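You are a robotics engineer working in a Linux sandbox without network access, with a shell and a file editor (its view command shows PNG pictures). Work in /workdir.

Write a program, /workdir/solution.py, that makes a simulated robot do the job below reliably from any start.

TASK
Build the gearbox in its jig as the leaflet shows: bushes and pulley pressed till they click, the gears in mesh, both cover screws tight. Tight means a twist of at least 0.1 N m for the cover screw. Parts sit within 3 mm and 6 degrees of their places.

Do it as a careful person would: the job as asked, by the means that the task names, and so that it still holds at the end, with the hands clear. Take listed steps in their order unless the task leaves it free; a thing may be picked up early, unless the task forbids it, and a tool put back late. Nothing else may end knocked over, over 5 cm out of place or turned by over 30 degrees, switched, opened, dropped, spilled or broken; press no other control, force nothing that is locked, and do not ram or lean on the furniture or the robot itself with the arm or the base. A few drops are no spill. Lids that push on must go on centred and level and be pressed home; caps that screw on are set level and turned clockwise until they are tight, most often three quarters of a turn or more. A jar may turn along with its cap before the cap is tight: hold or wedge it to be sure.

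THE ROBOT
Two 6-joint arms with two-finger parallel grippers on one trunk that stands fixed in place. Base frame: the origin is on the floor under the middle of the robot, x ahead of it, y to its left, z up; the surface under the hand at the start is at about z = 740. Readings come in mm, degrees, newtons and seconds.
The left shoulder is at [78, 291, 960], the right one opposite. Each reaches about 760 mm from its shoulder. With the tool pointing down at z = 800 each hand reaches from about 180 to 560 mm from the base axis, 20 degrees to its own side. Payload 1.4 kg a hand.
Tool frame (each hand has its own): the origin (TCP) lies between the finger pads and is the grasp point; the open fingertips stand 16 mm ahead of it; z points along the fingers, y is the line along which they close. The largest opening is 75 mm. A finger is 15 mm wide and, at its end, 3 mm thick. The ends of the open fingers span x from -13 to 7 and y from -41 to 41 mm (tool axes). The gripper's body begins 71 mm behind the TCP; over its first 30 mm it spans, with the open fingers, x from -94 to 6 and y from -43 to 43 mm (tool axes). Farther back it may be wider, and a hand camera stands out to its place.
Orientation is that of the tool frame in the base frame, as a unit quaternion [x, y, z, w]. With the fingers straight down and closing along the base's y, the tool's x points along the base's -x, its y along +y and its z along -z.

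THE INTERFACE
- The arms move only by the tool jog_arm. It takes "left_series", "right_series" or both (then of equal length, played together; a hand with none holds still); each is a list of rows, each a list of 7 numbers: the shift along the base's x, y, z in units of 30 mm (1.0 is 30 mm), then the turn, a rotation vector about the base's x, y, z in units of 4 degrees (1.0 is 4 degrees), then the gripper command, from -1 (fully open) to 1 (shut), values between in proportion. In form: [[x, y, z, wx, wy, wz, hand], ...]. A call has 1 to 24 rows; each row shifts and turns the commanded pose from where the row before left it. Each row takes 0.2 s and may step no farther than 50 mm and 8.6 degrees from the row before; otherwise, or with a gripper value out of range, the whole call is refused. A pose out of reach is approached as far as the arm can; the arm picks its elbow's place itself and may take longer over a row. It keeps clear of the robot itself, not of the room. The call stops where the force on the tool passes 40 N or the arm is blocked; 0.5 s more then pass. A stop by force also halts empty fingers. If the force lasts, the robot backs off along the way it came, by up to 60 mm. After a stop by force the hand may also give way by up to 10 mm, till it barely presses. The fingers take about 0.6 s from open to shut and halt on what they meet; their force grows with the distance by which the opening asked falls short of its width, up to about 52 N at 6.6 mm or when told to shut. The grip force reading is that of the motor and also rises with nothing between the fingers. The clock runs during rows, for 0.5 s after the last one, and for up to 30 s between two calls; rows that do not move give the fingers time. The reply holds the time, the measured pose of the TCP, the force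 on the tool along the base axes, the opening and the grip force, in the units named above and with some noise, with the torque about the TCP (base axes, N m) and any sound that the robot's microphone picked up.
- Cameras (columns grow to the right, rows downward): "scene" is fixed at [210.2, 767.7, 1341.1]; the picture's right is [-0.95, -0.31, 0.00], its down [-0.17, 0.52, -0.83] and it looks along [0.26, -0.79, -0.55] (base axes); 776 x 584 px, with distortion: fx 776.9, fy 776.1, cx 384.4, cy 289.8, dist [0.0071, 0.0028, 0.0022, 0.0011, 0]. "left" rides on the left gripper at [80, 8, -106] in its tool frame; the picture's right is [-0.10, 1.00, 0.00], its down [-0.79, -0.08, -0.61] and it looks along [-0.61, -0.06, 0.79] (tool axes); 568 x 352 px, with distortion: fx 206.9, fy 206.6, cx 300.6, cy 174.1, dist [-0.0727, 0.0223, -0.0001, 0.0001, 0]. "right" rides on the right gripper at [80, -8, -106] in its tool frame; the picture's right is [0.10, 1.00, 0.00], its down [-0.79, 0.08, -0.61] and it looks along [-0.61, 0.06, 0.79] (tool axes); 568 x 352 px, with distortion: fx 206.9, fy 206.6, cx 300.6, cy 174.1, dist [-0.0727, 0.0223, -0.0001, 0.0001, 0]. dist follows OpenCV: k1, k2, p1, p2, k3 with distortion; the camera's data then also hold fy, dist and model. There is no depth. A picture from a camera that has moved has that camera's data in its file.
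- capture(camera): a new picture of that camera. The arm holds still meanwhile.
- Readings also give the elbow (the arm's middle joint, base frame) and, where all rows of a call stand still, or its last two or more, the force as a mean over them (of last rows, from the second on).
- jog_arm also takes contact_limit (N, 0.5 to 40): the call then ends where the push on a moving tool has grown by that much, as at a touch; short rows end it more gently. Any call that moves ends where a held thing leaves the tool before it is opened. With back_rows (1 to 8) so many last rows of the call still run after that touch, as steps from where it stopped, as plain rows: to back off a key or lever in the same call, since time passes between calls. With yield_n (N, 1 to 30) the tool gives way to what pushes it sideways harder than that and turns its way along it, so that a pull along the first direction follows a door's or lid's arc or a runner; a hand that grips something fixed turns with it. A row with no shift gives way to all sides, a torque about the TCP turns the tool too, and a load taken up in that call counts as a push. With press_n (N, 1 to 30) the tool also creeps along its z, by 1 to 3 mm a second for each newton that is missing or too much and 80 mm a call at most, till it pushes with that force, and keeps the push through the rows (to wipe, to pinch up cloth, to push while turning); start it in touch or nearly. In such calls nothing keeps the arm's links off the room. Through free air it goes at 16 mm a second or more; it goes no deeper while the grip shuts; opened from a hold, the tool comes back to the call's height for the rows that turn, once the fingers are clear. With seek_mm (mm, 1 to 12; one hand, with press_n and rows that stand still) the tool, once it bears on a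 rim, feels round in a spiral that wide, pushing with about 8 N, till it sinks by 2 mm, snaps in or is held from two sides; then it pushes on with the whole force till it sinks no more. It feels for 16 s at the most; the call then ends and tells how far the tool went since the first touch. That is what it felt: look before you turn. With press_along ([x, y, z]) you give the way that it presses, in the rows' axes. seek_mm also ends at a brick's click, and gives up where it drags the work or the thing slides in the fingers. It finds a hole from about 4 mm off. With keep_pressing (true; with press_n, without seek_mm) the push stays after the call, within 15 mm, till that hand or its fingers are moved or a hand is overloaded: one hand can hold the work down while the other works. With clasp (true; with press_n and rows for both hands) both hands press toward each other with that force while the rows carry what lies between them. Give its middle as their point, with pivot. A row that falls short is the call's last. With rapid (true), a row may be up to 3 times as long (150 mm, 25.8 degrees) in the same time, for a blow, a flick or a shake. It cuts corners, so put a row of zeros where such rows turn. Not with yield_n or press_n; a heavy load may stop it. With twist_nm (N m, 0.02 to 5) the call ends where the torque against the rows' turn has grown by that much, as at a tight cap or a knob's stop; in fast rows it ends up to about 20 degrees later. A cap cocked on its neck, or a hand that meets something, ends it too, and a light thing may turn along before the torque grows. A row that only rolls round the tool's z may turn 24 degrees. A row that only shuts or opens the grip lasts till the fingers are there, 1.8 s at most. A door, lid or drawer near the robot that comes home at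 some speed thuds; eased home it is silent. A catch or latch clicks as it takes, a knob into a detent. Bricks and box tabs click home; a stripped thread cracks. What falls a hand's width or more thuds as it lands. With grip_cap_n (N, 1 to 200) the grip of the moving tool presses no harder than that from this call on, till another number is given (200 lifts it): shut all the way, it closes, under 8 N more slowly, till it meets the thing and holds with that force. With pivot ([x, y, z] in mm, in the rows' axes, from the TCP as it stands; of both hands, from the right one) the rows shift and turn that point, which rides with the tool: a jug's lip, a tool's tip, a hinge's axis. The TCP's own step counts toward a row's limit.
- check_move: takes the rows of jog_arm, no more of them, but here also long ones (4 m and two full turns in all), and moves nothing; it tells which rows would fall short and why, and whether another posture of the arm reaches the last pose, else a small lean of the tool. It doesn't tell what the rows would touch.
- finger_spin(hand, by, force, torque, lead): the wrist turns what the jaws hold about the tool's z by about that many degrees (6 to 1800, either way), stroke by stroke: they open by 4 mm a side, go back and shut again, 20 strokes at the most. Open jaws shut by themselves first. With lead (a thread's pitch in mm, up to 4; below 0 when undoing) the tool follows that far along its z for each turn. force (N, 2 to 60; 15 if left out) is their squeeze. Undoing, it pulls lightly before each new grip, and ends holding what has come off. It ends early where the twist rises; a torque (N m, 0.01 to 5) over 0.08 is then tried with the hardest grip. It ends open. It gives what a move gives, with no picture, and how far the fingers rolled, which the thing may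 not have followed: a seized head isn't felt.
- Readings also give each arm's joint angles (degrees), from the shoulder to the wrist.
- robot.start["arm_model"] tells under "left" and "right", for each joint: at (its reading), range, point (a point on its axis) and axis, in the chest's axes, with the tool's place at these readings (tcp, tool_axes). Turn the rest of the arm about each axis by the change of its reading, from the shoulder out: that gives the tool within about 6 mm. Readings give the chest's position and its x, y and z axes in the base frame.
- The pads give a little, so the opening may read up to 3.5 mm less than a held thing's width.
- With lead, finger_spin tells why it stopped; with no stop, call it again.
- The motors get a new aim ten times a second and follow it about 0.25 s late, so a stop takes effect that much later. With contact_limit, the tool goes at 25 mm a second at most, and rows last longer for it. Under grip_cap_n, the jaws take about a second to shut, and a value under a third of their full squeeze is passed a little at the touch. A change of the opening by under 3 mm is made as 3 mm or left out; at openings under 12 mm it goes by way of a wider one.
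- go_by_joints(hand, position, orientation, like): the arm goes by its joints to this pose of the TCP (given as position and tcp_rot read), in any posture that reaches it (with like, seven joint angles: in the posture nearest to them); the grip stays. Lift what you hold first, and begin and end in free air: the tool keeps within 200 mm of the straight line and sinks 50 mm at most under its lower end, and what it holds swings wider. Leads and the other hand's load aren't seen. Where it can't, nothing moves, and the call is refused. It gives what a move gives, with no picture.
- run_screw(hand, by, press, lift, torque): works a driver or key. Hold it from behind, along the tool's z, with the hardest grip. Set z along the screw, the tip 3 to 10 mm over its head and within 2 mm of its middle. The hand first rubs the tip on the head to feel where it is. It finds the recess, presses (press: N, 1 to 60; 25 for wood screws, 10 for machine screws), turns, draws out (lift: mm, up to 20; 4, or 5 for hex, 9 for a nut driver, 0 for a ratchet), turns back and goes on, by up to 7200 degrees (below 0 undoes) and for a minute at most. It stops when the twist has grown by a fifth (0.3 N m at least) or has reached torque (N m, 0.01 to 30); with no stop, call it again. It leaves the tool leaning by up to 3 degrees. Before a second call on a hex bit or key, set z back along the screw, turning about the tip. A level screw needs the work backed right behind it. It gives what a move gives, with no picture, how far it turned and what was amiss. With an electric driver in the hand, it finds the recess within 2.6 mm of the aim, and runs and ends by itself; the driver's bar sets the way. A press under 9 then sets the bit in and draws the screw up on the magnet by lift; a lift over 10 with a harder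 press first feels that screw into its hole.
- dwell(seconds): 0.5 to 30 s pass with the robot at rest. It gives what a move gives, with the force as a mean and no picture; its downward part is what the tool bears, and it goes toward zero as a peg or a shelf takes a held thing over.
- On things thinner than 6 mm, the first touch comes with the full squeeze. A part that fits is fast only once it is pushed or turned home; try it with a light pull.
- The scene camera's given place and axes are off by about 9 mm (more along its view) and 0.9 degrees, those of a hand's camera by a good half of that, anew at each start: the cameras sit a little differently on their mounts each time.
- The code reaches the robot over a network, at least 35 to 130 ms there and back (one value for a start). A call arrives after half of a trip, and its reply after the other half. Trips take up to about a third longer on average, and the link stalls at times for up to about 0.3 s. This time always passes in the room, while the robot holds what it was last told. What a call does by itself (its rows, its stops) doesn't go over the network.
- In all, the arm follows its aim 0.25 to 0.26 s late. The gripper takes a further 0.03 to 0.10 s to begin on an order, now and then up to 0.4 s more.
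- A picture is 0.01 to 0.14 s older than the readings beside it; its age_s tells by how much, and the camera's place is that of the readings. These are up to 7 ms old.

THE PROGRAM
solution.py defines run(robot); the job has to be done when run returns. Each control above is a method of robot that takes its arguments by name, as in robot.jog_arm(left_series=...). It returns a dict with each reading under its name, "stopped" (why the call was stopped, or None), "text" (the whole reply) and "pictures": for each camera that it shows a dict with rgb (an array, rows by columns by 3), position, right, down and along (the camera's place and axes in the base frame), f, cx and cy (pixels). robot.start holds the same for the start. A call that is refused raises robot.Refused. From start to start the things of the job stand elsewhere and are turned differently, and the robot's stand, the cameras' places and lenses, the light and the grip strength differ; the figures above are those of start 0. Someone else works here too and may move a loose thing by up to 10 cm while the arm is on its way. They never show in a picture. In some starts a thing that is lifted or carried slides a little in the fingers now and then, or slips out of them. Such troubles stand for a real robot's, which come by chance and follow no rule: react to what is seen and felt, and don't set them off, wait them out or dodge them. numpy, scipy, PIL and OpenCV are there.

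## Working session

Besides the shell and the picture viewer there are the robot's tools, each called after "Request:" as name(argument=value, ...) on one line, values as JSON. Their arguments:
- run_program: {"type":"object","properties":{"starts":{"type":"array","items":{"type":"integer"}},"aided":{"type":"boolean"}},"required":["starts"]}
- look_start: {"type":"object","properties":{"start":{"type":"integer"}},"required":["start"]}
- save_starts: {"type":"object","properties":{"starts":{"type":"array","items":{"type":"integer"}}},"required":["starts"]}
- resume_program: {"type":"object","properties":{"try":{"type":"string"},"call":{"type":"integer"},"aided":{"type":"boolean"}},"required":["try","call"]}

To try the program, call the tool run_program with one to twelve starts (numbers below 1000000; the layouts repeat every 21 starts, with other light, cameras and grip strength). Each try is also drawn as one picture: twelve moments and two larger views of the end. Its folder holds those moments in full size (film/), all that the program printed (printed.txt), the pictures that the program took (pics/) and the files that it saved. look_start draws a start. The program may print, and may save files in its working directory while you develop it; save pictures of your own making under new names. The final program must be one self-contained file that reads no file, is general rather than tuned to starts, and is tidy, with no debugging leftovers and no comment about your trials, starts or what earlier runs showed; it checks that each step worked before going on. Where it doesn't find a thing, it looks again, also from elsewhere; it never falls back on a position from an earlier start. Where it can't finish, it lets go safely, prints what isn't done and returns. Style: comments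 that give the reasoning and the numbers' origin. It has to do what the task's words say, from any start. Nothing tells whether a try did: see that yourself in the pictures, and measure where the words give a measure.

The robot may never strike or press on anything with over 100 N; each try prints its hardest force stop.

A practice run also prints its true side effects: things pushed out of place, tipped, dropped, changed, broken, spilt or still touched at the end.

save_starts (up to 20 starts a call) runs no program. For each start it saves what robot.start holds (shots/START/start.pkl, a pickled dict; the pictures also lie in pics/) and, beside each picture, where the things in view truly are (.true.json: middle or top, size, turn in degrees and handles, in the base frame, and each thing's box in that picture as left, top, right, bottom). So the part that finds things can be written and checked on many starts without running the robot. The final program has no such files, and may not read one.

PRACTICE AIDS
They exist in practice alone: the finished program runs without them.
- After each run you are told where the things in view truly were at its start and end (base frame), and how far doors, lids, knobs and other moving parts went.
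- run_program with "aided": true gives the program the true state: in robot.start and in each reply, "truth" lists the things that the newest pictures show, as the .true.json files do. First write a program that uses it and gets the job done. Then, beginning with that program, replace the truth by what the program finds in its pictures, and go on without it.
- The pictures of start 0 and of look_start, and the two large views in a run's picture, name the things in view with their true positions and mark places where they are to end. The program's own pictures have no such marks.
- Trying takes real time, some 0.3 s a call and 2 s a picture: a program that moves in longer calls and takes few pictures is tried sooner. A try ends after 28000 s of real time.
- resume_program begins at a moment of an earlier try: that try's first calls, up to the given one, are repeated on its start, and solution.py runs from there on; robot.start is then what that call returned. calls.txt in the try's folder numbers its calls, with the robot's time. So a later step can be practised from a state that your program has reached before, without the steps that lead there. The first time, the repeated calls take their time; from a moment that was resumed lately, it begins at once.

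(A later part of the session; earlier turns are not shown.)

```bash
                return shifted(goal, (arm.held.at - goal[:3, 3]) * [0.5, 0.5, 0])
            self.lower(arm, aim, mouth + 3, 20)
        raise Failed(f"the {arm.held.name} would not go in")

    def let_go(self, arm, at, rise):
        """Open a little, leaving the part at the pose `at`, and go straight up."""
        arm.held.T = at
        arm.carry(None)
        arm.jog([], arm.opening + 8, rest=5)
        arm.line(shifted(arm.T, rise * UP), 30, learn=0.3)

    def set_down(self, place):
        """Leave the held part on the bench, or a shaft in the rack."""
        arm, part = place.arm, place.arm.held
        if part.name in RACK:
            self.thread(arm, place.part_T, 13.7, 4)
        else:
            self.hover(arm, place.part_T, 4, 1.0)
        self.lower(arm, place.part_T, -1.5)
        self.let_go(arm, place.part_T, place.rise)

    def put_aside(self, arm):
        """Free a hand of the part that it holds."""
        part, grip = arm.held, Grip(inverse(arm.held_at), arm.opening, 0)
        planner, part.lift = Planner(self, part), Part(part.name, part.T).lift
        for rest in [pose(self.jig + RACK[part.name])] if part.name in RACK else planner.rests():
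            place = cheapest(planner.stops(arm, grip, rest, 15 + 15 * (part.name in RACK)))
            if place and place.room > 5:
                self.tell("===== aside", part.name, self.describe(place))
                self.hold_over(place)
                return self.set_down(place)
        raise Failed(f"there is no place to put the {part.name} down")

    def free_hands(self):
        """After a mishap: put down what is held, and let go of anything that was being grasped."""
        for arm in self.arms.values():
            if arm.held:
                self.put_aside(arm)
            elif arm.grip == 1 and arm.opening > 2:
                arm.set_opening(arm.opening + 8)
            if arm.at[2] < TABLE + 130:
                self.look(arm)
                self.back_out(arm)

    def bring(self, part, goal, rise):
        """Carry a part to `rise` mm above `goal`, by way of a rest if need be. Gives the stop there."""
        for _ in range(4):
            pick, place, final = Planner(self, part).first_leg(goal, rise)
            self.carry(part, pick, place)
            if final:
                return place
            self.set_down(place)
            part.attempts.pop()
        raise Failed(f"the {part.name} gets no nearer to its place")

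    def press_home(self, arm, part, opening):
        """Press on a part's top with the fingertips till the snap is heard. The kit's push fits take up to 25 N
        and begin to hold a millimetre above their seats."""
        R = arm.T[:3, :3]
        corner = min(((4, 0, 13), (-3.8, 0, 13)), key=lambda corner: R[2] @ corner)
        on_top = pose(part.at + (part.high[2] + 1 + 3) * UP - R @ corner, R)
        for forces in ((24, 32), (30, 36), (36, 36)):
            arm.line(shifted(on_top, 7 * UP), 30, learn=0.3)
            if "snap" in arm.heard:
                break
            arm.set_opening(opening)
            self.look(arm)
            arm.settle(shifted(on_top, 4 * UP), 0.8, 1.5)
            arm.line(shifted(on_top, -3 * UP), 12)
            self.tell("on top", step_between(on_top, arm.T), arm.force)
            for force in forces:
                if "snap" not in arm.heard:
                    arm.push(-force * UP, corner, 5, and_back=True)
                    self.tell("press", force, step_between(on_top, arm.T), arm.force, arm.heard)
        arm.line(shifted(on_top, 14 * UP), 30, learn=0.3)
        if "snap" not in arm.heard:
            raise Failed(f"the {part.name} did not click")

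    def find_again(self, part):
        """Look for a part that is not where it was: near there first, then over the whole bench."""
        self.parts.remove(part)
        near, wanted = np.r_[part.at[:2], TABLE], [part.name]
        self.keep_off = [Thing("part", [box((-130, 130), (-130, 130), (0, 27), UNKNOWN)], pose(near))]
        views = [view for view in (self.peer(near, 240, 70), self.peer(near, 200, 50)) if view]
        # On its way it may have pushed others aside.
        for other in [other for other in self.parts if other.at[2] < TABLE + 3 and norm(other.at - near) < 200]:
            seen, before = [(view, self.things + view.hands) for view in views], other.T
            if sum(len(Edges(view, [other], scene, 1.5)) for view, scene in seen) > 40 and self.fit_outline(other, seen, 4) < 0.3:
                self.tell("  neighbour gone", other.name, self.truth(other))
                self.parts.remove(other)
                wanted.append(other.name)
            other.T = before
        low, high = self.jig[:2] + OUR_SIDE
        wanted = self.find_in(views, wanted, np.maximum(near[:2] - 160, low), np.minimum(near[:2] + 160, high))
        if wanted:
            self.find_parts(wanted)
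        self.keep_off = []
        self.tell("found again", part.name, near, self.truth(self.parts[-1]))

    def persist(self, work, *arguments):
        """Do some work, and try it again after putting right what went wrong."""
        for attempts_left in reversed(range(6)):
            try:
                return work(*arguments)
            except Failed as trouble:
                self.tell("LOST" if isinstance(trouble, Lost) else "FAILED", trouble)
                if not attempts_left:
                    raise
                self.free_hands()
                if isinstance(trouble, Lost):
                    self.find_again(trouble.part)
E
cat > src/l_job.py <<'E'
from k_hands import *
# ---------------------------------------------------------------- the job

class Step:
    """One part of the leaflet: its place (y from the jig's middle, foot above the bench) and how far above that it
    first meets its hole or shaft. A gear meets the teeth of its mate `mesh` mm above its place. Where the fingers
    can't follow a part right down, it is let go `drop` mm above its place."""

    def __init__(self, name, y, foot, mouth, mesh=0, teeth=0, drop=0):
        self.name, self.y, self.foot, self.mouth, self.mesh, self.teeth, self.drop = name, y, foot, mouth, mesh, teeth, drop
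        self.rise = max(20, mouth - drop + (16 if name in RACK else 8))
        self.pressed = name in ("bush", "pulley")

    def goal(self, jig, height=0.0):
        return upright(*(jig + (0, self.y, self.foot + height)), 90)


# The leaflet's order, with the kit's measures.
LEAFLET = [Step("case", 0, 10, 7), Step("bush", 31.5, 12, 6), Step("bush", 0, 12, 6), Step("bush", -31.5, 12, 6),
           Step("stepped shaft", 31.5, 12, 14), Step("short shaft", 0, 12, 14), Step("black shaft", -31.5, 12, 14),
           Step("cream gear", 0, 26, 32), Step("pinion", 31.5, 26, 46, mesh=8, teeth=12), Step("spacer", -31.5, 26, 52, drop=8),
           Step("blue gear", -31.5, 35, 43, mesh=17, teeth=30), Step("cover", 0, 36, 23),
           Step("screw", 65, 29, 30, drop=17), Step("screw", -65, 29, 30, drop=17), Step("pulley", 31.5, 60, 12)]
COVER_TOP = TABLE + 59
THREAD = 6.2            # mm that a screw's head stands proud before it is turned; the pitch is 1 mm
TIGHT_TWIST = 0.1       # N m, from the task


class Job(Hands):
    """Builds the gearbox."""

    def __init__(self, robot):
        super().__init__(robot)
        self.built = {}                     # the part that each finished step has put in

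    def loose(self, name):
        return [part for part in self.parts if part.name == name and part not in self.built.values()]

    def fetch_early(self, step):
        """Bring forward the parts for a step that the growing gearbox would keep from the hands."""
        earlier = LEAFLET[:LEAFLET.index(step)]
        then = [thing for thing in self.things if thing.name not in {other.name for other in earlier} - {step.name}]
        then += [Part(other.name, other.goal(self.jig)) for other in earlier]
        for part in self.loose(step.name):
            later = Planner(self, part, then)
            if not later.can_take():
                pick, place = Planner(self, part).to_rest(step.goal(self.jig, step.drop), step.rise, later=later)
                self.tell("early", part.name, part.at, pick is not None)
                if pick:
                    self.carry(part, pick, place)
                    self.set_down(place)
                    part.attempts.clear()

    def mesh(self, arm, goal, step):
        """Lower a gear between the teeth of its mate, turning it where tooth meets tooth. Bearing on the mate
        may drag that along, so every other turn is made lifted. Gives the goal turned to suit."""
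        self.lower(arm, goal, step.mesh + 2, 25)
        for number in range(14):
            # Steps of 0.38 of a tooth never come back to the same place.
            aim = goal @ upright(0, 0, 0, wrap(0.38 * number, 1) * 360 / step.teeth)
            if arm.calibration.joints_for(aim @ inverse(arm.held_at))[1] < 0.5:
                continue
            if number % 2 == 0 < number:
                self.lower(arm, arm.held.T, 3)
                self.lower(arm, aim, step.mesh + 2)
            height = self.lower(arm, aim, step.mesh - 6)
            self.tell("mesh", number, round(height, 1), arm.force)
            if height < step.mesh - 3:
                return aim
        raise Failed(f"the {step.name} would not mesh")

    def slide_home(self, step, place):
        """Take the held part from above its place down to where it is let go."""
        arm = place.arm
        goal = self.thread(arm, place.part_T, step.mouth - step.drop, 1.2 if step.name == "screw" else 4)
        if step.teeth:
            goal = self.mesh(arm, goal, step)
        if step.drop or step.pressed:
            self.tell("down", round(self.lower(arm, goal, 0, 20), 1), arm.force)
            return
        # A close fit binds now and then; a small twist frees it.
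        for twist, depth in ((0, 3), (1, 3), (-1, 3), (2, 5), (-2, 5), (0, 7)):
            height = self.lower(arm, goal @ upright(0, 0, 0, twist), -depth, 12 if twist else 20)
            self.tell("down", twist, round(height, 1), arm.force)
            if height < 2:
                return
        raise Failed(f"the {step.name} sticks {height:.0f} mm above its place")

    def measure(self, part, view, expected):
        """How much of a part's outline a view shows near the pose `expected`, and how much higher it stands."""
        part.T = expected
        share = fit_thing(part, [(view, self.scene(view))], spread_of(shift=(0.4, 0.4, 3), turns=(1, 1, 0.3), lever=part.at - part.centre))
        self.tell("measure", part.name, round(share, 2), step_between(expected, part.T), self.truth(part))
        height, part.T = part.at[2] - expected[2, 3], expected
        return share, height

    def confirm(self, arm, part, expected, highest):
        """See that a part sits at the pose `expected`, if need be from elsewhere too. It may have stuck up to `highest` mm above."""
        stuck, outward = (MATCH + 0.1, None), heading(expected[:3, 3] - BASES[arm.side])
        for aside in (None, 0, 50, -50):
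            view = self.look(arm) if aside is None else self.peer(apply(expected, part.middle), 130, 45, outward + aside)
            if view:
                share, height = self.measure(part, view, expected)
                if share > MATCH and abs(height) < 2:
                    return
                for higher in np.arange(3, highest, 3) if aside is not None else ():
                    share, height = self.measure(part, view, shifted(expected, higher * UP))
                    stuck = max(stuck, (share, higher + height), key=lambda pair: pair[0])
        part.T = shifted(expected, (stuck[1] or 0) * UP)
        if stuck[1] is None:
            raise Lost(part, "is not in its place")
        raise Failed(f"the {part.name} stands {stuck[1]:.0f} mm too high")

    def insert(self, step):
        """Put a part for this step in its place and see that it is there. Gives the part."""
        part = min(self.loose(step.name), key=lambda part: norm(part.at - step.goal(self.jig)[:3, 3]) + 150 * len(part.attempts))
        place = self.bring(part, step.goal(self.jig, step.drop), step.rise)
        arm, part.lift = place.arm, step.rise + step.drop
        seat = shifted(place.part_T, (THREAD * (step.name == "screw") - step.drop) * UP)
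        arm.heard.clear()
        try:
            self.slide_home(step, place)
        except Lost:
            # Lost right over its place, it may well have fallen into it.
            arm.line(shifted(place.T, place.rise * UP), 30, learn=0.3)
            self.confirm(arm, part, seat, step.mouth)
        except Failed:
            self.lower(arm, place.part_T, place.rise, 20)
            raise
        else:
            self.let_go(arm, seat, 12 if step.pressed else place.rise)
            if not step.pressed:
                self.confirm(arm, part, seat, step.mouth)
        if step.pressed:
            # The pulley is pressed to both sides of its shaft.
            self.press_home(arm, part, 0 if step.name == "bush" else 12)
            self.tell("pressed", self.measure(part, self.look(arm), seat))
        return part

    def strokes(self, screw):
        """The arm and the pitch with which a screw's head can be turned farthest in one stroke, and the yaws of that."""
        head, best = np.r_[screw.at[:2], COVER_TOP + 3], (np.inf,)
        for arm, pitch in itertools.product(self.arms.values(), range(15, 56, 5)):
            yaws = heading(head - BASES[arm.side]) + np.arange(90, -91, -7.5)
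            poses, space = np.array([tool_over(head, yaw, pitch) for yaw in yaws]), Space(arm, 18, self.obstacles(screw))
            costs = [cost if cost < np.inf and space.room(T) > 2 else np.inf for cost, T in zip(strain(arm, poses, 20), poses)]
            for first, count in itertools.product(range(len(yaws)), range(5, 24, 2)):
                if first + count <= len(yaws):
                    cost = max(costs[first:first + count]) + 48 / (count - 1) + ((pitch - 25) / 15) ** 2
                    best = min(best, (cost, arm, pitch, yaws[first:first + count]), key=lambda plan: plan[0])
        if best[0] == np.inf:
            raise Failed("no hand can turn the screw")
        self.tell("strokes", best[0], best[1].side, best[2], best[3][[0, -1]])
        return best[1:]

    def stroke(self, arm, poses, screw, bear):
        """Take a screw's head at the first of the tool's poses and turn it through the others; with `bear`, feel
        for the cover first. Gives the turns made and the twist at the end, or None if the head was missed."""
        arm.settle(shifted(poses[0], 2 * UP), 1, 1.5, 3)
        arm.line(poses[0], 8)
        if bear:
            arm.push(-1.5 * UP, rows=2)
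        miss, made = step_between(poses[0], arm.T), None
        if norm(miss[:2]) < 2.6 and miss[2] < 1.6:
            arm.jog([], 0, rest=4)
            start = arm.T
            if 8.4 < arm.opening < 11:
                arm.follow([arm.calibration.joints_for(T)[0] for T in poses[1:]])
                if arm.opening > 8.2:
                    made = -step_between(start, arm.T)[5] / 360, arm.torque[2] + np.cross(arm.at - screw.at, arm.force)[2] / 1000
        self.tell("stroke", miss[:3], arm.opening, np.array(made or 0) * 100)
        arm.set_opening(18)
        gone = np.argmin([norm(step_between(arm.T, T)[3:]) for T in poses])
        back = [shifted(poses[gone], 3.5 * UP)] + [shifted(T, 3.5 * UP) for T in poses[gone:0:-1]] + [shifted(poses[0], 2 * UP)]
        arm.follow([arm.calibration.joints_for(T)[0] for T in back], learn=0.2)
        return made

    def tighten(self, screw, seat):
        """Run a screw down by its head and tighten it.

        No hand can stand upright over the jig, as the driver and the wrist's own roll would need, so the leaning hand
        swings about the screw in strokes. Rubber pads that squeeze the 9.6 mm head with over 50 N slip only at about
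        twice the twist asked for, and that is too little to strip the thread. So the strokes go on well past the
        count of turns that seats the screw, till its twist has been felt more than once."""
        arm, pitch, yaws = self.strokes(screw)
        at = lambda height, yaw: tool_over(np.r_[seat[:2, 3], COVER_TOP + height], yaw, pitch)
        self.make_room(arm)
        self.travel(arm, at(20, yaws[0]), 18)
        proud, twists, made = screw.at[2] - seat[2, 3], [], None
        for number in range(int(16 * 360 / (yaws[0] - yaws[-1]))):
            if number % 3 == 0 or proud < 1 or not made:
                share, higher = self.measure(screw, self.look(arm), shifted(seat, max(proud, 0) * UP))
                if share > MATCH and higher > 2:
                    proud = min(THREAD, max(proud, 0) + higher)
            # The pads take the lower part of the head, and press the screw into its thread at first.
            height = max(proud - 1, 0.3)
            made = self.stroke(arm, [at(height, yaws[0])] + [at(height - (1 if proud > 5 else 0.3), yaw) for yaw in yaws], screw, proud < 2)
            if made:
                proud -= made[0]
                twists.append((proud, made[1]))
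                # The joints' friction shows in the reading, as the strokes on the free screw tell.
                friction = np.median([twist for left, twist in twists if left > 1] or [0.03])
                felt = sum(left < 0.8 and twist - friction > TIGHT_TWIST for left, twist in twists)
                if proud < (-1.2 if felt > 1 else -2.6):
                    self.tell("tight", proud, felt, friction * 100)
                    arm.line(at(12, yaws[0]), 30, learn=0.3)
                    return self.confirm(arm, screw, seat, THREAD + 3)
        raise Failed("the screw does not run down")

    def do(self, step):
        """One step of the leaflet. A screw that is in its hole already is only tightened."""
        started = [part for part in self.loose(step.name) if step.name == "screw" and lean(part.T) < 45
                   and norm(part.at - step.goal(self.jig)[:3, 3]) < THREAD + 2]
        part = started[0] if started else self.insert(step)
        if step.name == "screw":
            self.tighten(part, step.goal(self.jig))
        if step.name == "case":
            self.landmarks.append(part)
        self.built[step] = part

    def leave(self):
        """Put down whatever is held and take the hands away."""
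        for arm in self.arms.values():
            try:
                self.free_hands()
                self.park(arm)
            except Failed as trouble:
                print(f"While clearing away: {trouble}.")
                if arm.held:
                    arm.line(shifted(arm.T, (TABLE - arm.held.at[2]) * UP), 20, contact_limit=6)
                    self.let_go(arm, arm.held.T, 40)

    def build(self):
        try:
            self.survey()
            self.tell("found", *(f"\n  {part.name} {self.truth(part)}" for part in self.parts))
            for step in LEAFLET:
                if step.name not in RACK:
                    self.persist(self.fetch_early, step)
            for step in LEAFLET:
                self.persist(self.do, step)
            print("The gearbox is built.")
        except (Failed, self.robot.Refused) as trouble:
            print(f"Gave up: {trouble}. Not done:", ", ".join(step.name for step in LEAFLET if step not in self.built))
        if self.fixtures:
            self.leave()


def run(robot):
    Job(robot).build()
E
cat > dry.py <<'E'
"""dry.py seed0 seed1 [real|rand]: kinematic dry run of the job (no pictures); real = the 21 layouts, rand = random layouts"""
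import sys,time;sys.path.insert(0,'/workdir/src')
from dev_run import *
from devlib import layout
class Bot:
    class Refused(Exception): pass
    def __init__(s):
        s.T={k:forward(k,np.array([15. if k=='left' else -15,0,95,72,0,0]))[0] for k in SIDES};s.o=dict(left=75,right=75);s.t=0;s.n=0;s.start=s.rep();s.width=9.2;s.short=0
    def rep(s,txt=''):
        r=dict(stopped=None,text=txt)
        for k in SIDES: r.update({k+'_position':s.T[k][:3,3],k+'_tcp_rot':Rotation.from_matrix(s.T[k][:3,:3]).as_quat(),k+'_opening':s.o[k],k+'_force':[0,0,0],k+'_ft_torque':[0,0,0]})
        return r
    def jog_arm(s,**k):
        side='left' if 'left_series' in k else 'right';rows=np.array(k[side+'_series']);assert len(rows)<=24;s.t+=.2*len(rows)+.6;s.n+=1
        for r in rows:
            T=nudged(s.T[side],r[:6]*[30,30,30,4,4,4])
            if joints_for(side,T)[1]<-.3: s.short+=1;return s.rep('out of reach')
            s.T[side]=T
        s.o[side]=max(37.5*(1-rows[-1,6]),s.width if rows[-1,6]==1 else 0);return s.rep('heard: snap')
class Dry(Job):
    truth=lambda s,p:''
    describe=Dev.describe
    def tell(s,*a):
        if a[0]=='=====': s.out.append('%s %s%s'%(a[1][:3],a[2][0],a[2].split()[2][1:])+('!%s'%a[2].split('room')[1][:3] if float(a[2].split('room')[1].split()[0])<3 else ''))
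        elif a[0] in('FAILED','LOST'): s.out.append('<<%s>>'%a[1])
        elif a[0] in('entry','back out'): s.out[-1]+='^' if a[0]=='entry' else '~'
        elif a[0]=='early': s.out.append('EARLY' if a[3] else 'NOEARLY')
        elif a[0]=='strokes': s.out.append('[%d]'%(a[4][0]-a[4][1]))
        if s.verbose: print(*a)
    def look(s,arm): arm.place(arm.calibration.tool(arm.joints,arm.play));return True
    def locate(s,*a): pass
    def check_hold(s,arm): pass
    def confirm(s,*a): pass
    def measure(s,part,view,e): part.T=e;return 1,0
    def survey(s): pass
    def take(s,part,stop): s.robot.width=stop.grip.width;super().take(part,stop);s.robot.width=9.2 if 0 else stop.grip.width
    def tighten(s,screw,seat):
        arm,pitch,yaws=s.strokes(screw);s.make_room(arm);s.travel(arm,tool_over(np.r_[seat[:2,3],COVER_TOP+20],yaws[0],pitch),18)
        arm.follow([arm.calibration.joints_for(tool_over(np.r_[seat[:2,3],COVER_TOP+12],yaws[0],pitch))[0]]);screw.T=seat
    def persist(s,work,*a):
        try: return work(*a)
        except Failed as t:
            s.tell('FAILED','%s @%s'%(t,[tuple((p.centre-s.jig)[:2].round().astype(int).tolist()) for p in s.loose(a[0].name)]));raise
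Arm.DRAG=Arm.DRAG*0;Arm.push=lambda *a,**k:0;Arm.bias=lambda s,j:0*j
def setup(seed,mode):
    g=np.random.default_rng(seed);j=Dry(Bot());j.out=[''];j.verbose=0
    jig,parts=layout(seed%21);j.fixtures=fx=fixtures(jig)
    for p in parts:
        if p.name=='screw':
            c=p.centre
            for _ in range(50):
                y=g.uniform(0,360);p.T=lying(*(c-16.7*circle(np.radians(y)))[:2],y)
                if min(gap_to(apply(p.T,p.skin),o).min() for o in [*parts,*fx.values()] if o is not p and o.name not in('bench','leaflet'))>3: break
    if mode=='rand':
        pool={}
        for n in range(21):
            jg,ps=layout(n)
            for p in ps: pool.setdefault(p.name if p.name in('case','cover') else 'x',[]).append((p.centre[:2]-jg,heading(p.T[:3,0])))
        done=[p for p in parts if p.name in RACK]
        for p in sorted(parts,key=lambda p:-p.reach):
            if p.name in RACK: continue
            while 1:
                P=pool.get(p.name,pool['x']);c,y=P[g.integers(len(P))];c=c+jig+g.normal(0,12,2);y=y+g.normal(0,8) if p.reach>60 else g.uniform(0,360)
                p.T=lying(*(c-16.7*circle(np.radians(y))[:2]),y) if p.name=='screw' else upright(*c,TABLE,y);sk=apply(p.T,p.skin)
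                if min(norm(c-b[:2]) for b in BASES.values())<690 and c[0]>283 and sk[:,0].min()>jig[0]-238 and c[0]<jig[0]+132 and c[1]>jig[1]-290 and min(gap_to(sk,o).min() for o in done)>15 and min(gap_to(sk,fx[k]).min() for k in('jig','rack','holder','other kit'))>8: break
            done.append(p)
    j.parts=parts
    x=max([g.uniform(115,165)]+[(apply(p.T,p.skin)[:,0].max()-jig[0]+15) for p in parts if -250<p.at[1]-jig[1]<190])
    fx['leaflet']=Thing('leaflet',[sheet(-1,-215,215)],upright(jig[0]+x,jig[1]-25,TABLE,0))
    for arm in j.arms.values():
        c=arm.calibration;c.values[0]+=g.normal(0,1,6)*[.4,.6,.6,2.5,1.5,2];c.values[3,:3]+=g.normal(0,1,3)*[3,2.5,4]+[3.5*c.values[0,3],0,0];c.values[4,:3]+=g.normal(0,1,3)*[3,3.5,5];arm.note(j.robot.start)
    return j
if __name__=='__main__':
  for seed in range(int(sys.argv[1]),int(sys.argv[2])):
    j=setup(seed,sys.argv[3]);j.verbose=len(sys.argv)>4;t=time.process_time()
    import io,contextlib
    with contextlib.redirect_stdout(sys.stdout if j.verbose else io.StringIO()): j.build()
    print(seed,'L%d'%(seed%21),'OK' if len(j.built)==15 else 'FAIL','|'.join(j.out),'t%.0f short%d cpu%.0f'%(j.robot.t,j.robot.short,time.process_time()-t),flush=True)
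E
export OMP_NUM_THREADS=1 OPENBLAS_NUM_THREADS=1; (timeout 560 python3 dry.py 0 11 real > d1.txt 2>&1 & timeout 560 python3 dry.py 11 21 real > d2.txt 2>&1; wait); cat d1.txt d2.txt | cut -c1-330
```

```text
0 L0 OK |cas r45^|bus r35~|bus l25~|bus l25|ste l30~^|sho l35~^|bla r30~^|cre l25~^|pin l40|spa l30|blu r35~|cov l30^^|scr l-30|[150]|scr l35!2.3~|scr l-30~|[105]|pul l30~ t514 short0 cpu21
1 L1 OK |cas l35^|bus l35~|bus r40~|bus r35|ste l45~^|sho r40~|bla r35~^|cre l40~^|pin r50~|spa r40|blu r35|cov l10^|cov l60~^^|scr l30|scr r-30~|[90]|scr r25~|scr l-20~|[90]|pul l40~ t593 short0 cpu25
2 L2 FAIL |NOEARLY|NOEARLY|NOEARLY|cas l35^|bus l40~|<<no hand can bring the bush to its place @[(119, -104), (-207, 205)]>>~ t60 short0 cpu17
3 L3 OK |cas r50^|bus l35~|bus r40~|bus l35|ste l30~^|sho l30~^|bla l35~^|cre l30~^^|pin l25|spa l40|blu l30|cov l30^^|scr l-25|[135]|scr r10~^~~|scr l-30~|[105]|pul l30~~^ t515 short0 cpu19
4 L4 OK |cas l10^|bus l35~|bus l20|bus l20|ste l25~^|sho l25~^|bla l30~^|cre l20~^^|pin l25|spa l25|blu l20|cov l25^^|scr l10|[165]|scr r-15~|[150]|pul l15 t438 short0 cpu10
5 L5 OK |cas r30^|bus l25~|bus r20~|bus l25~|ste l35~^|sho r25~|bla r20~^|cre r25~^^|pin r25|spa r25|blu l35~|cov l30^^|scr r-30!2.9~^~^|[150]|scr r-25~|[150]|pul r25~ t488 short0 cpu10
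6 L6 OK |cas l15^|bus l30~|bus l20|bus l20|ste l25~^|sho l30~^|bla r25~^|cre l20~^|pin l25|spa r35|blu l35~|cov l15^^|scr l15|scr r-30~|[165]|scr r-35~|[150]|pul l25~ t509 short0 cpu15
7 L7 FAIL |NOEARLY|NOEARLY|NOEARLY|cas r35^|bus r40~|bus l45|bus r40|ste r40^|sho r35~^|bla r35~^|cre r35~^^|<<no hand can bring the pinion to its place @[(121, 7)]>>~ t258 short0 cpu95
8 L8 OK |cas r20^|bus l30~|bus r20~|bus r15|ste r20~^|sho r20~^|bla r20~^|cre r20~^^|pin r30|spa r20|blu r30|cov r35^^|scr r-20|[135]|scr r35~|scr l-30~|[165]|pul l30~ t502 short0 cpu20
9 L9 FAIL |NOEARLY|NOEARLY|cas l40^|bus l30~|bus r30~|bus r40~^|ste l35~^|sho r30~|bla r30~^|cre l30~^|pin l30|spa l40|blu r30~|cov l40^^|<<no hand can bring the screw to its place @[(-20, -276), (73, -83)]>>~ t391 short0 cpu38
10 L10 OK |cas r30^|bus l45~|bus r30~|bus r30|ste r35~^|sho r30~^|bla r30~^|cre r30~^^|pin r40~~|spa r30|blu r45~|cov l45^|cov r60~^^|scr l40~|scr r-30~|[90]|scr r20|scr r-25|[105]|pul r35 t560 short0 cpu24
11 L11 FAIL |NOEARLY|NOEARLY|cas r40^|bus l45~|bus r40~|bus r25|ste l40~^|sho r30~|bla r30~^|cre l35~^|pin l35|spa l40|spa r30~|blu l50~|cov l45^^|<<no hand can bring the screw to its place @[(121, -18), (-5, -262)]>>~ t440 short0 cpu51
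12 L12 OK |cas l30^|bus l35~|bus l30|bus l30|ste l30~^|sho l35~^|bla r30~^|cre r40~^|pin l30~|spa l30|blu l30|cov l35^^|scr r-20~|[135]|scr r-20~|[105]|pul l25~ t462 short0 cpu10
13 L13 OK |cas r30^|bus r35~|bus r25|bus r25|ste r25^|sho r25~^|bla r20~^|cre r25~^^|pin r35|spa r20|blu r20|cov l45^^|scr r10~^|scr r-30|[105]|scr l40~~|scr r-30~|[165]|pul l40~ t518 short0 cpu22
14 L14 OK |EARLY|scr r35|cas r25~^|bus r25~|bus r20|bus r20|ste r25~^|sho r25~^|bla r25~^|cre r25~^^|pin r25|spa r20|blu r35|cov l55^^|scr l25|scr r-30~|[105]|scr r-30|[150]|pul l40~ t500 short0 cpu22
15 L15 OK |cas l30^|bus l25~|bus l30|bus l30|ste l30~^|sho l35~^|bla r30~^|cre l30~^|pin l35|spa l30|blu r50~|cov l30^^|scr r20!1.6~^~|scr r-25~|[150]|scr r40~|scr l-30~|[105]|pul l35~ t559 short0 cpu32
16 L16 FAIL |NOEARLY|NOEARLY|cas r45^|bus r50~|bus r30|bus r40~|ste r35~^|sho r30~^|bla r30~^|cre r35~^^|pin r35|spa r45|blu r30|cov l60^^|<<no hand can bring the screw to its place @[(-234, -72), (66, 79)]>>~ t383 short0 cpu29
17 L17 FAIL |NOEARLY|NOEARLY|cas r25^|bus l30~|bus r0~^~|bus r-5~~^~|ste r20~^|sho r20~^|bla r15~^|cre r20~^^|pin r20|spa r20|blu r30|cov r30^^|<<no hand can bring the screw to its place @[(-20, -163), (57, -248)]>>~ t369 short0 cpu216
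18 L18 OK |cas r30^|bus r35~|bus r30|bus r35|ste r35~^|sho r35~^|bla r30~^|cre r35~^^|pin r35|spa r30|blu r40~|cov l60^^|scr r20~|scr l-30~|[90]|scr r25!2.1~^~|scr l-25~|[105]|pul r35 t524 short0 cpu29
19 L19 OK |cas l15^|bus l35~|bus l25|bus l25|ste l25~^|sho l30~^|bla r25~^|cre l20~^|pin l35~~|spa l40!2.3^~^|blu l25|cov l20^^|scr r20~|scr l-30~|[165]|scr r-30~|[150]|pul r35 t498 short0 cpu18
20 L20 FAIL |NOEARLY|NOEARLY|NOEARLY|NOEARLY|NOEARLY|cas r35^|<<no hand can bring the bush to its place @[(-206, -101), (-154, -253), (114, -132)]>>~ t33 short0 cpu50
```

```bash
cd /workdir; ls; wc -l src/*.py
```

```text
__pycache__
aid.py
ba.py
cal1.py
cal2.py
cal3.py
cal_0.pkl
cal_1.pkl
cal_19.pkl
cal_5.pkl
cmpcol.py
collect.py
crop.py
d1.txt
d2.txt
data0.py
data1.py
data2.py
data3.py
data4.py
dev.py
dev_run.py
devlib.py
dry.py
ex1.py
ex10.py
ex11.py
ex12.py
ex13.py
ex14.py
ex15.py
ex2.py
ex3.py
ex4.py
ex5.py
ex6.py
ex7.py
ex8.py
ex9.py
fake.py
fing.py
fingers.pkl
fit_finger.py
fitbox.py
kin0.py
labels.pkl
lag.py
lay.py
lay2.py
m0.py
m1.py
m2.py
m3.py
m4.py
mont.py
old_colours.py
pics
pl1.py
pl2.py
pl3.py
plot.py
poses0.pkl
poses1.pkl
runs
samples.pkl
scr.py
sh.py
sh2.py
shots
show.py
solution.py
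src
src_bak_ctx6
src_bak_ctx8
start0
startviews.pkl
t.py
t_find.py
t_leaf.py
t_ok.py
t_ok2.py
t_ok3.py
tries.py
v
views.py
    99 src/a_base.py
    58 src/b_kin.py
   131 src/c_shapes.py
    45 src/d_colours.py
   312 src/e_vision.py
   143 src/f_world.py
   237 src/g_arm.py
   243 src/h_cell.py
   152 src/i_survey.py
   205 src/j_plan.py
   239 src/k_hands.py
   250 src/l_job.py
  2114 total
```

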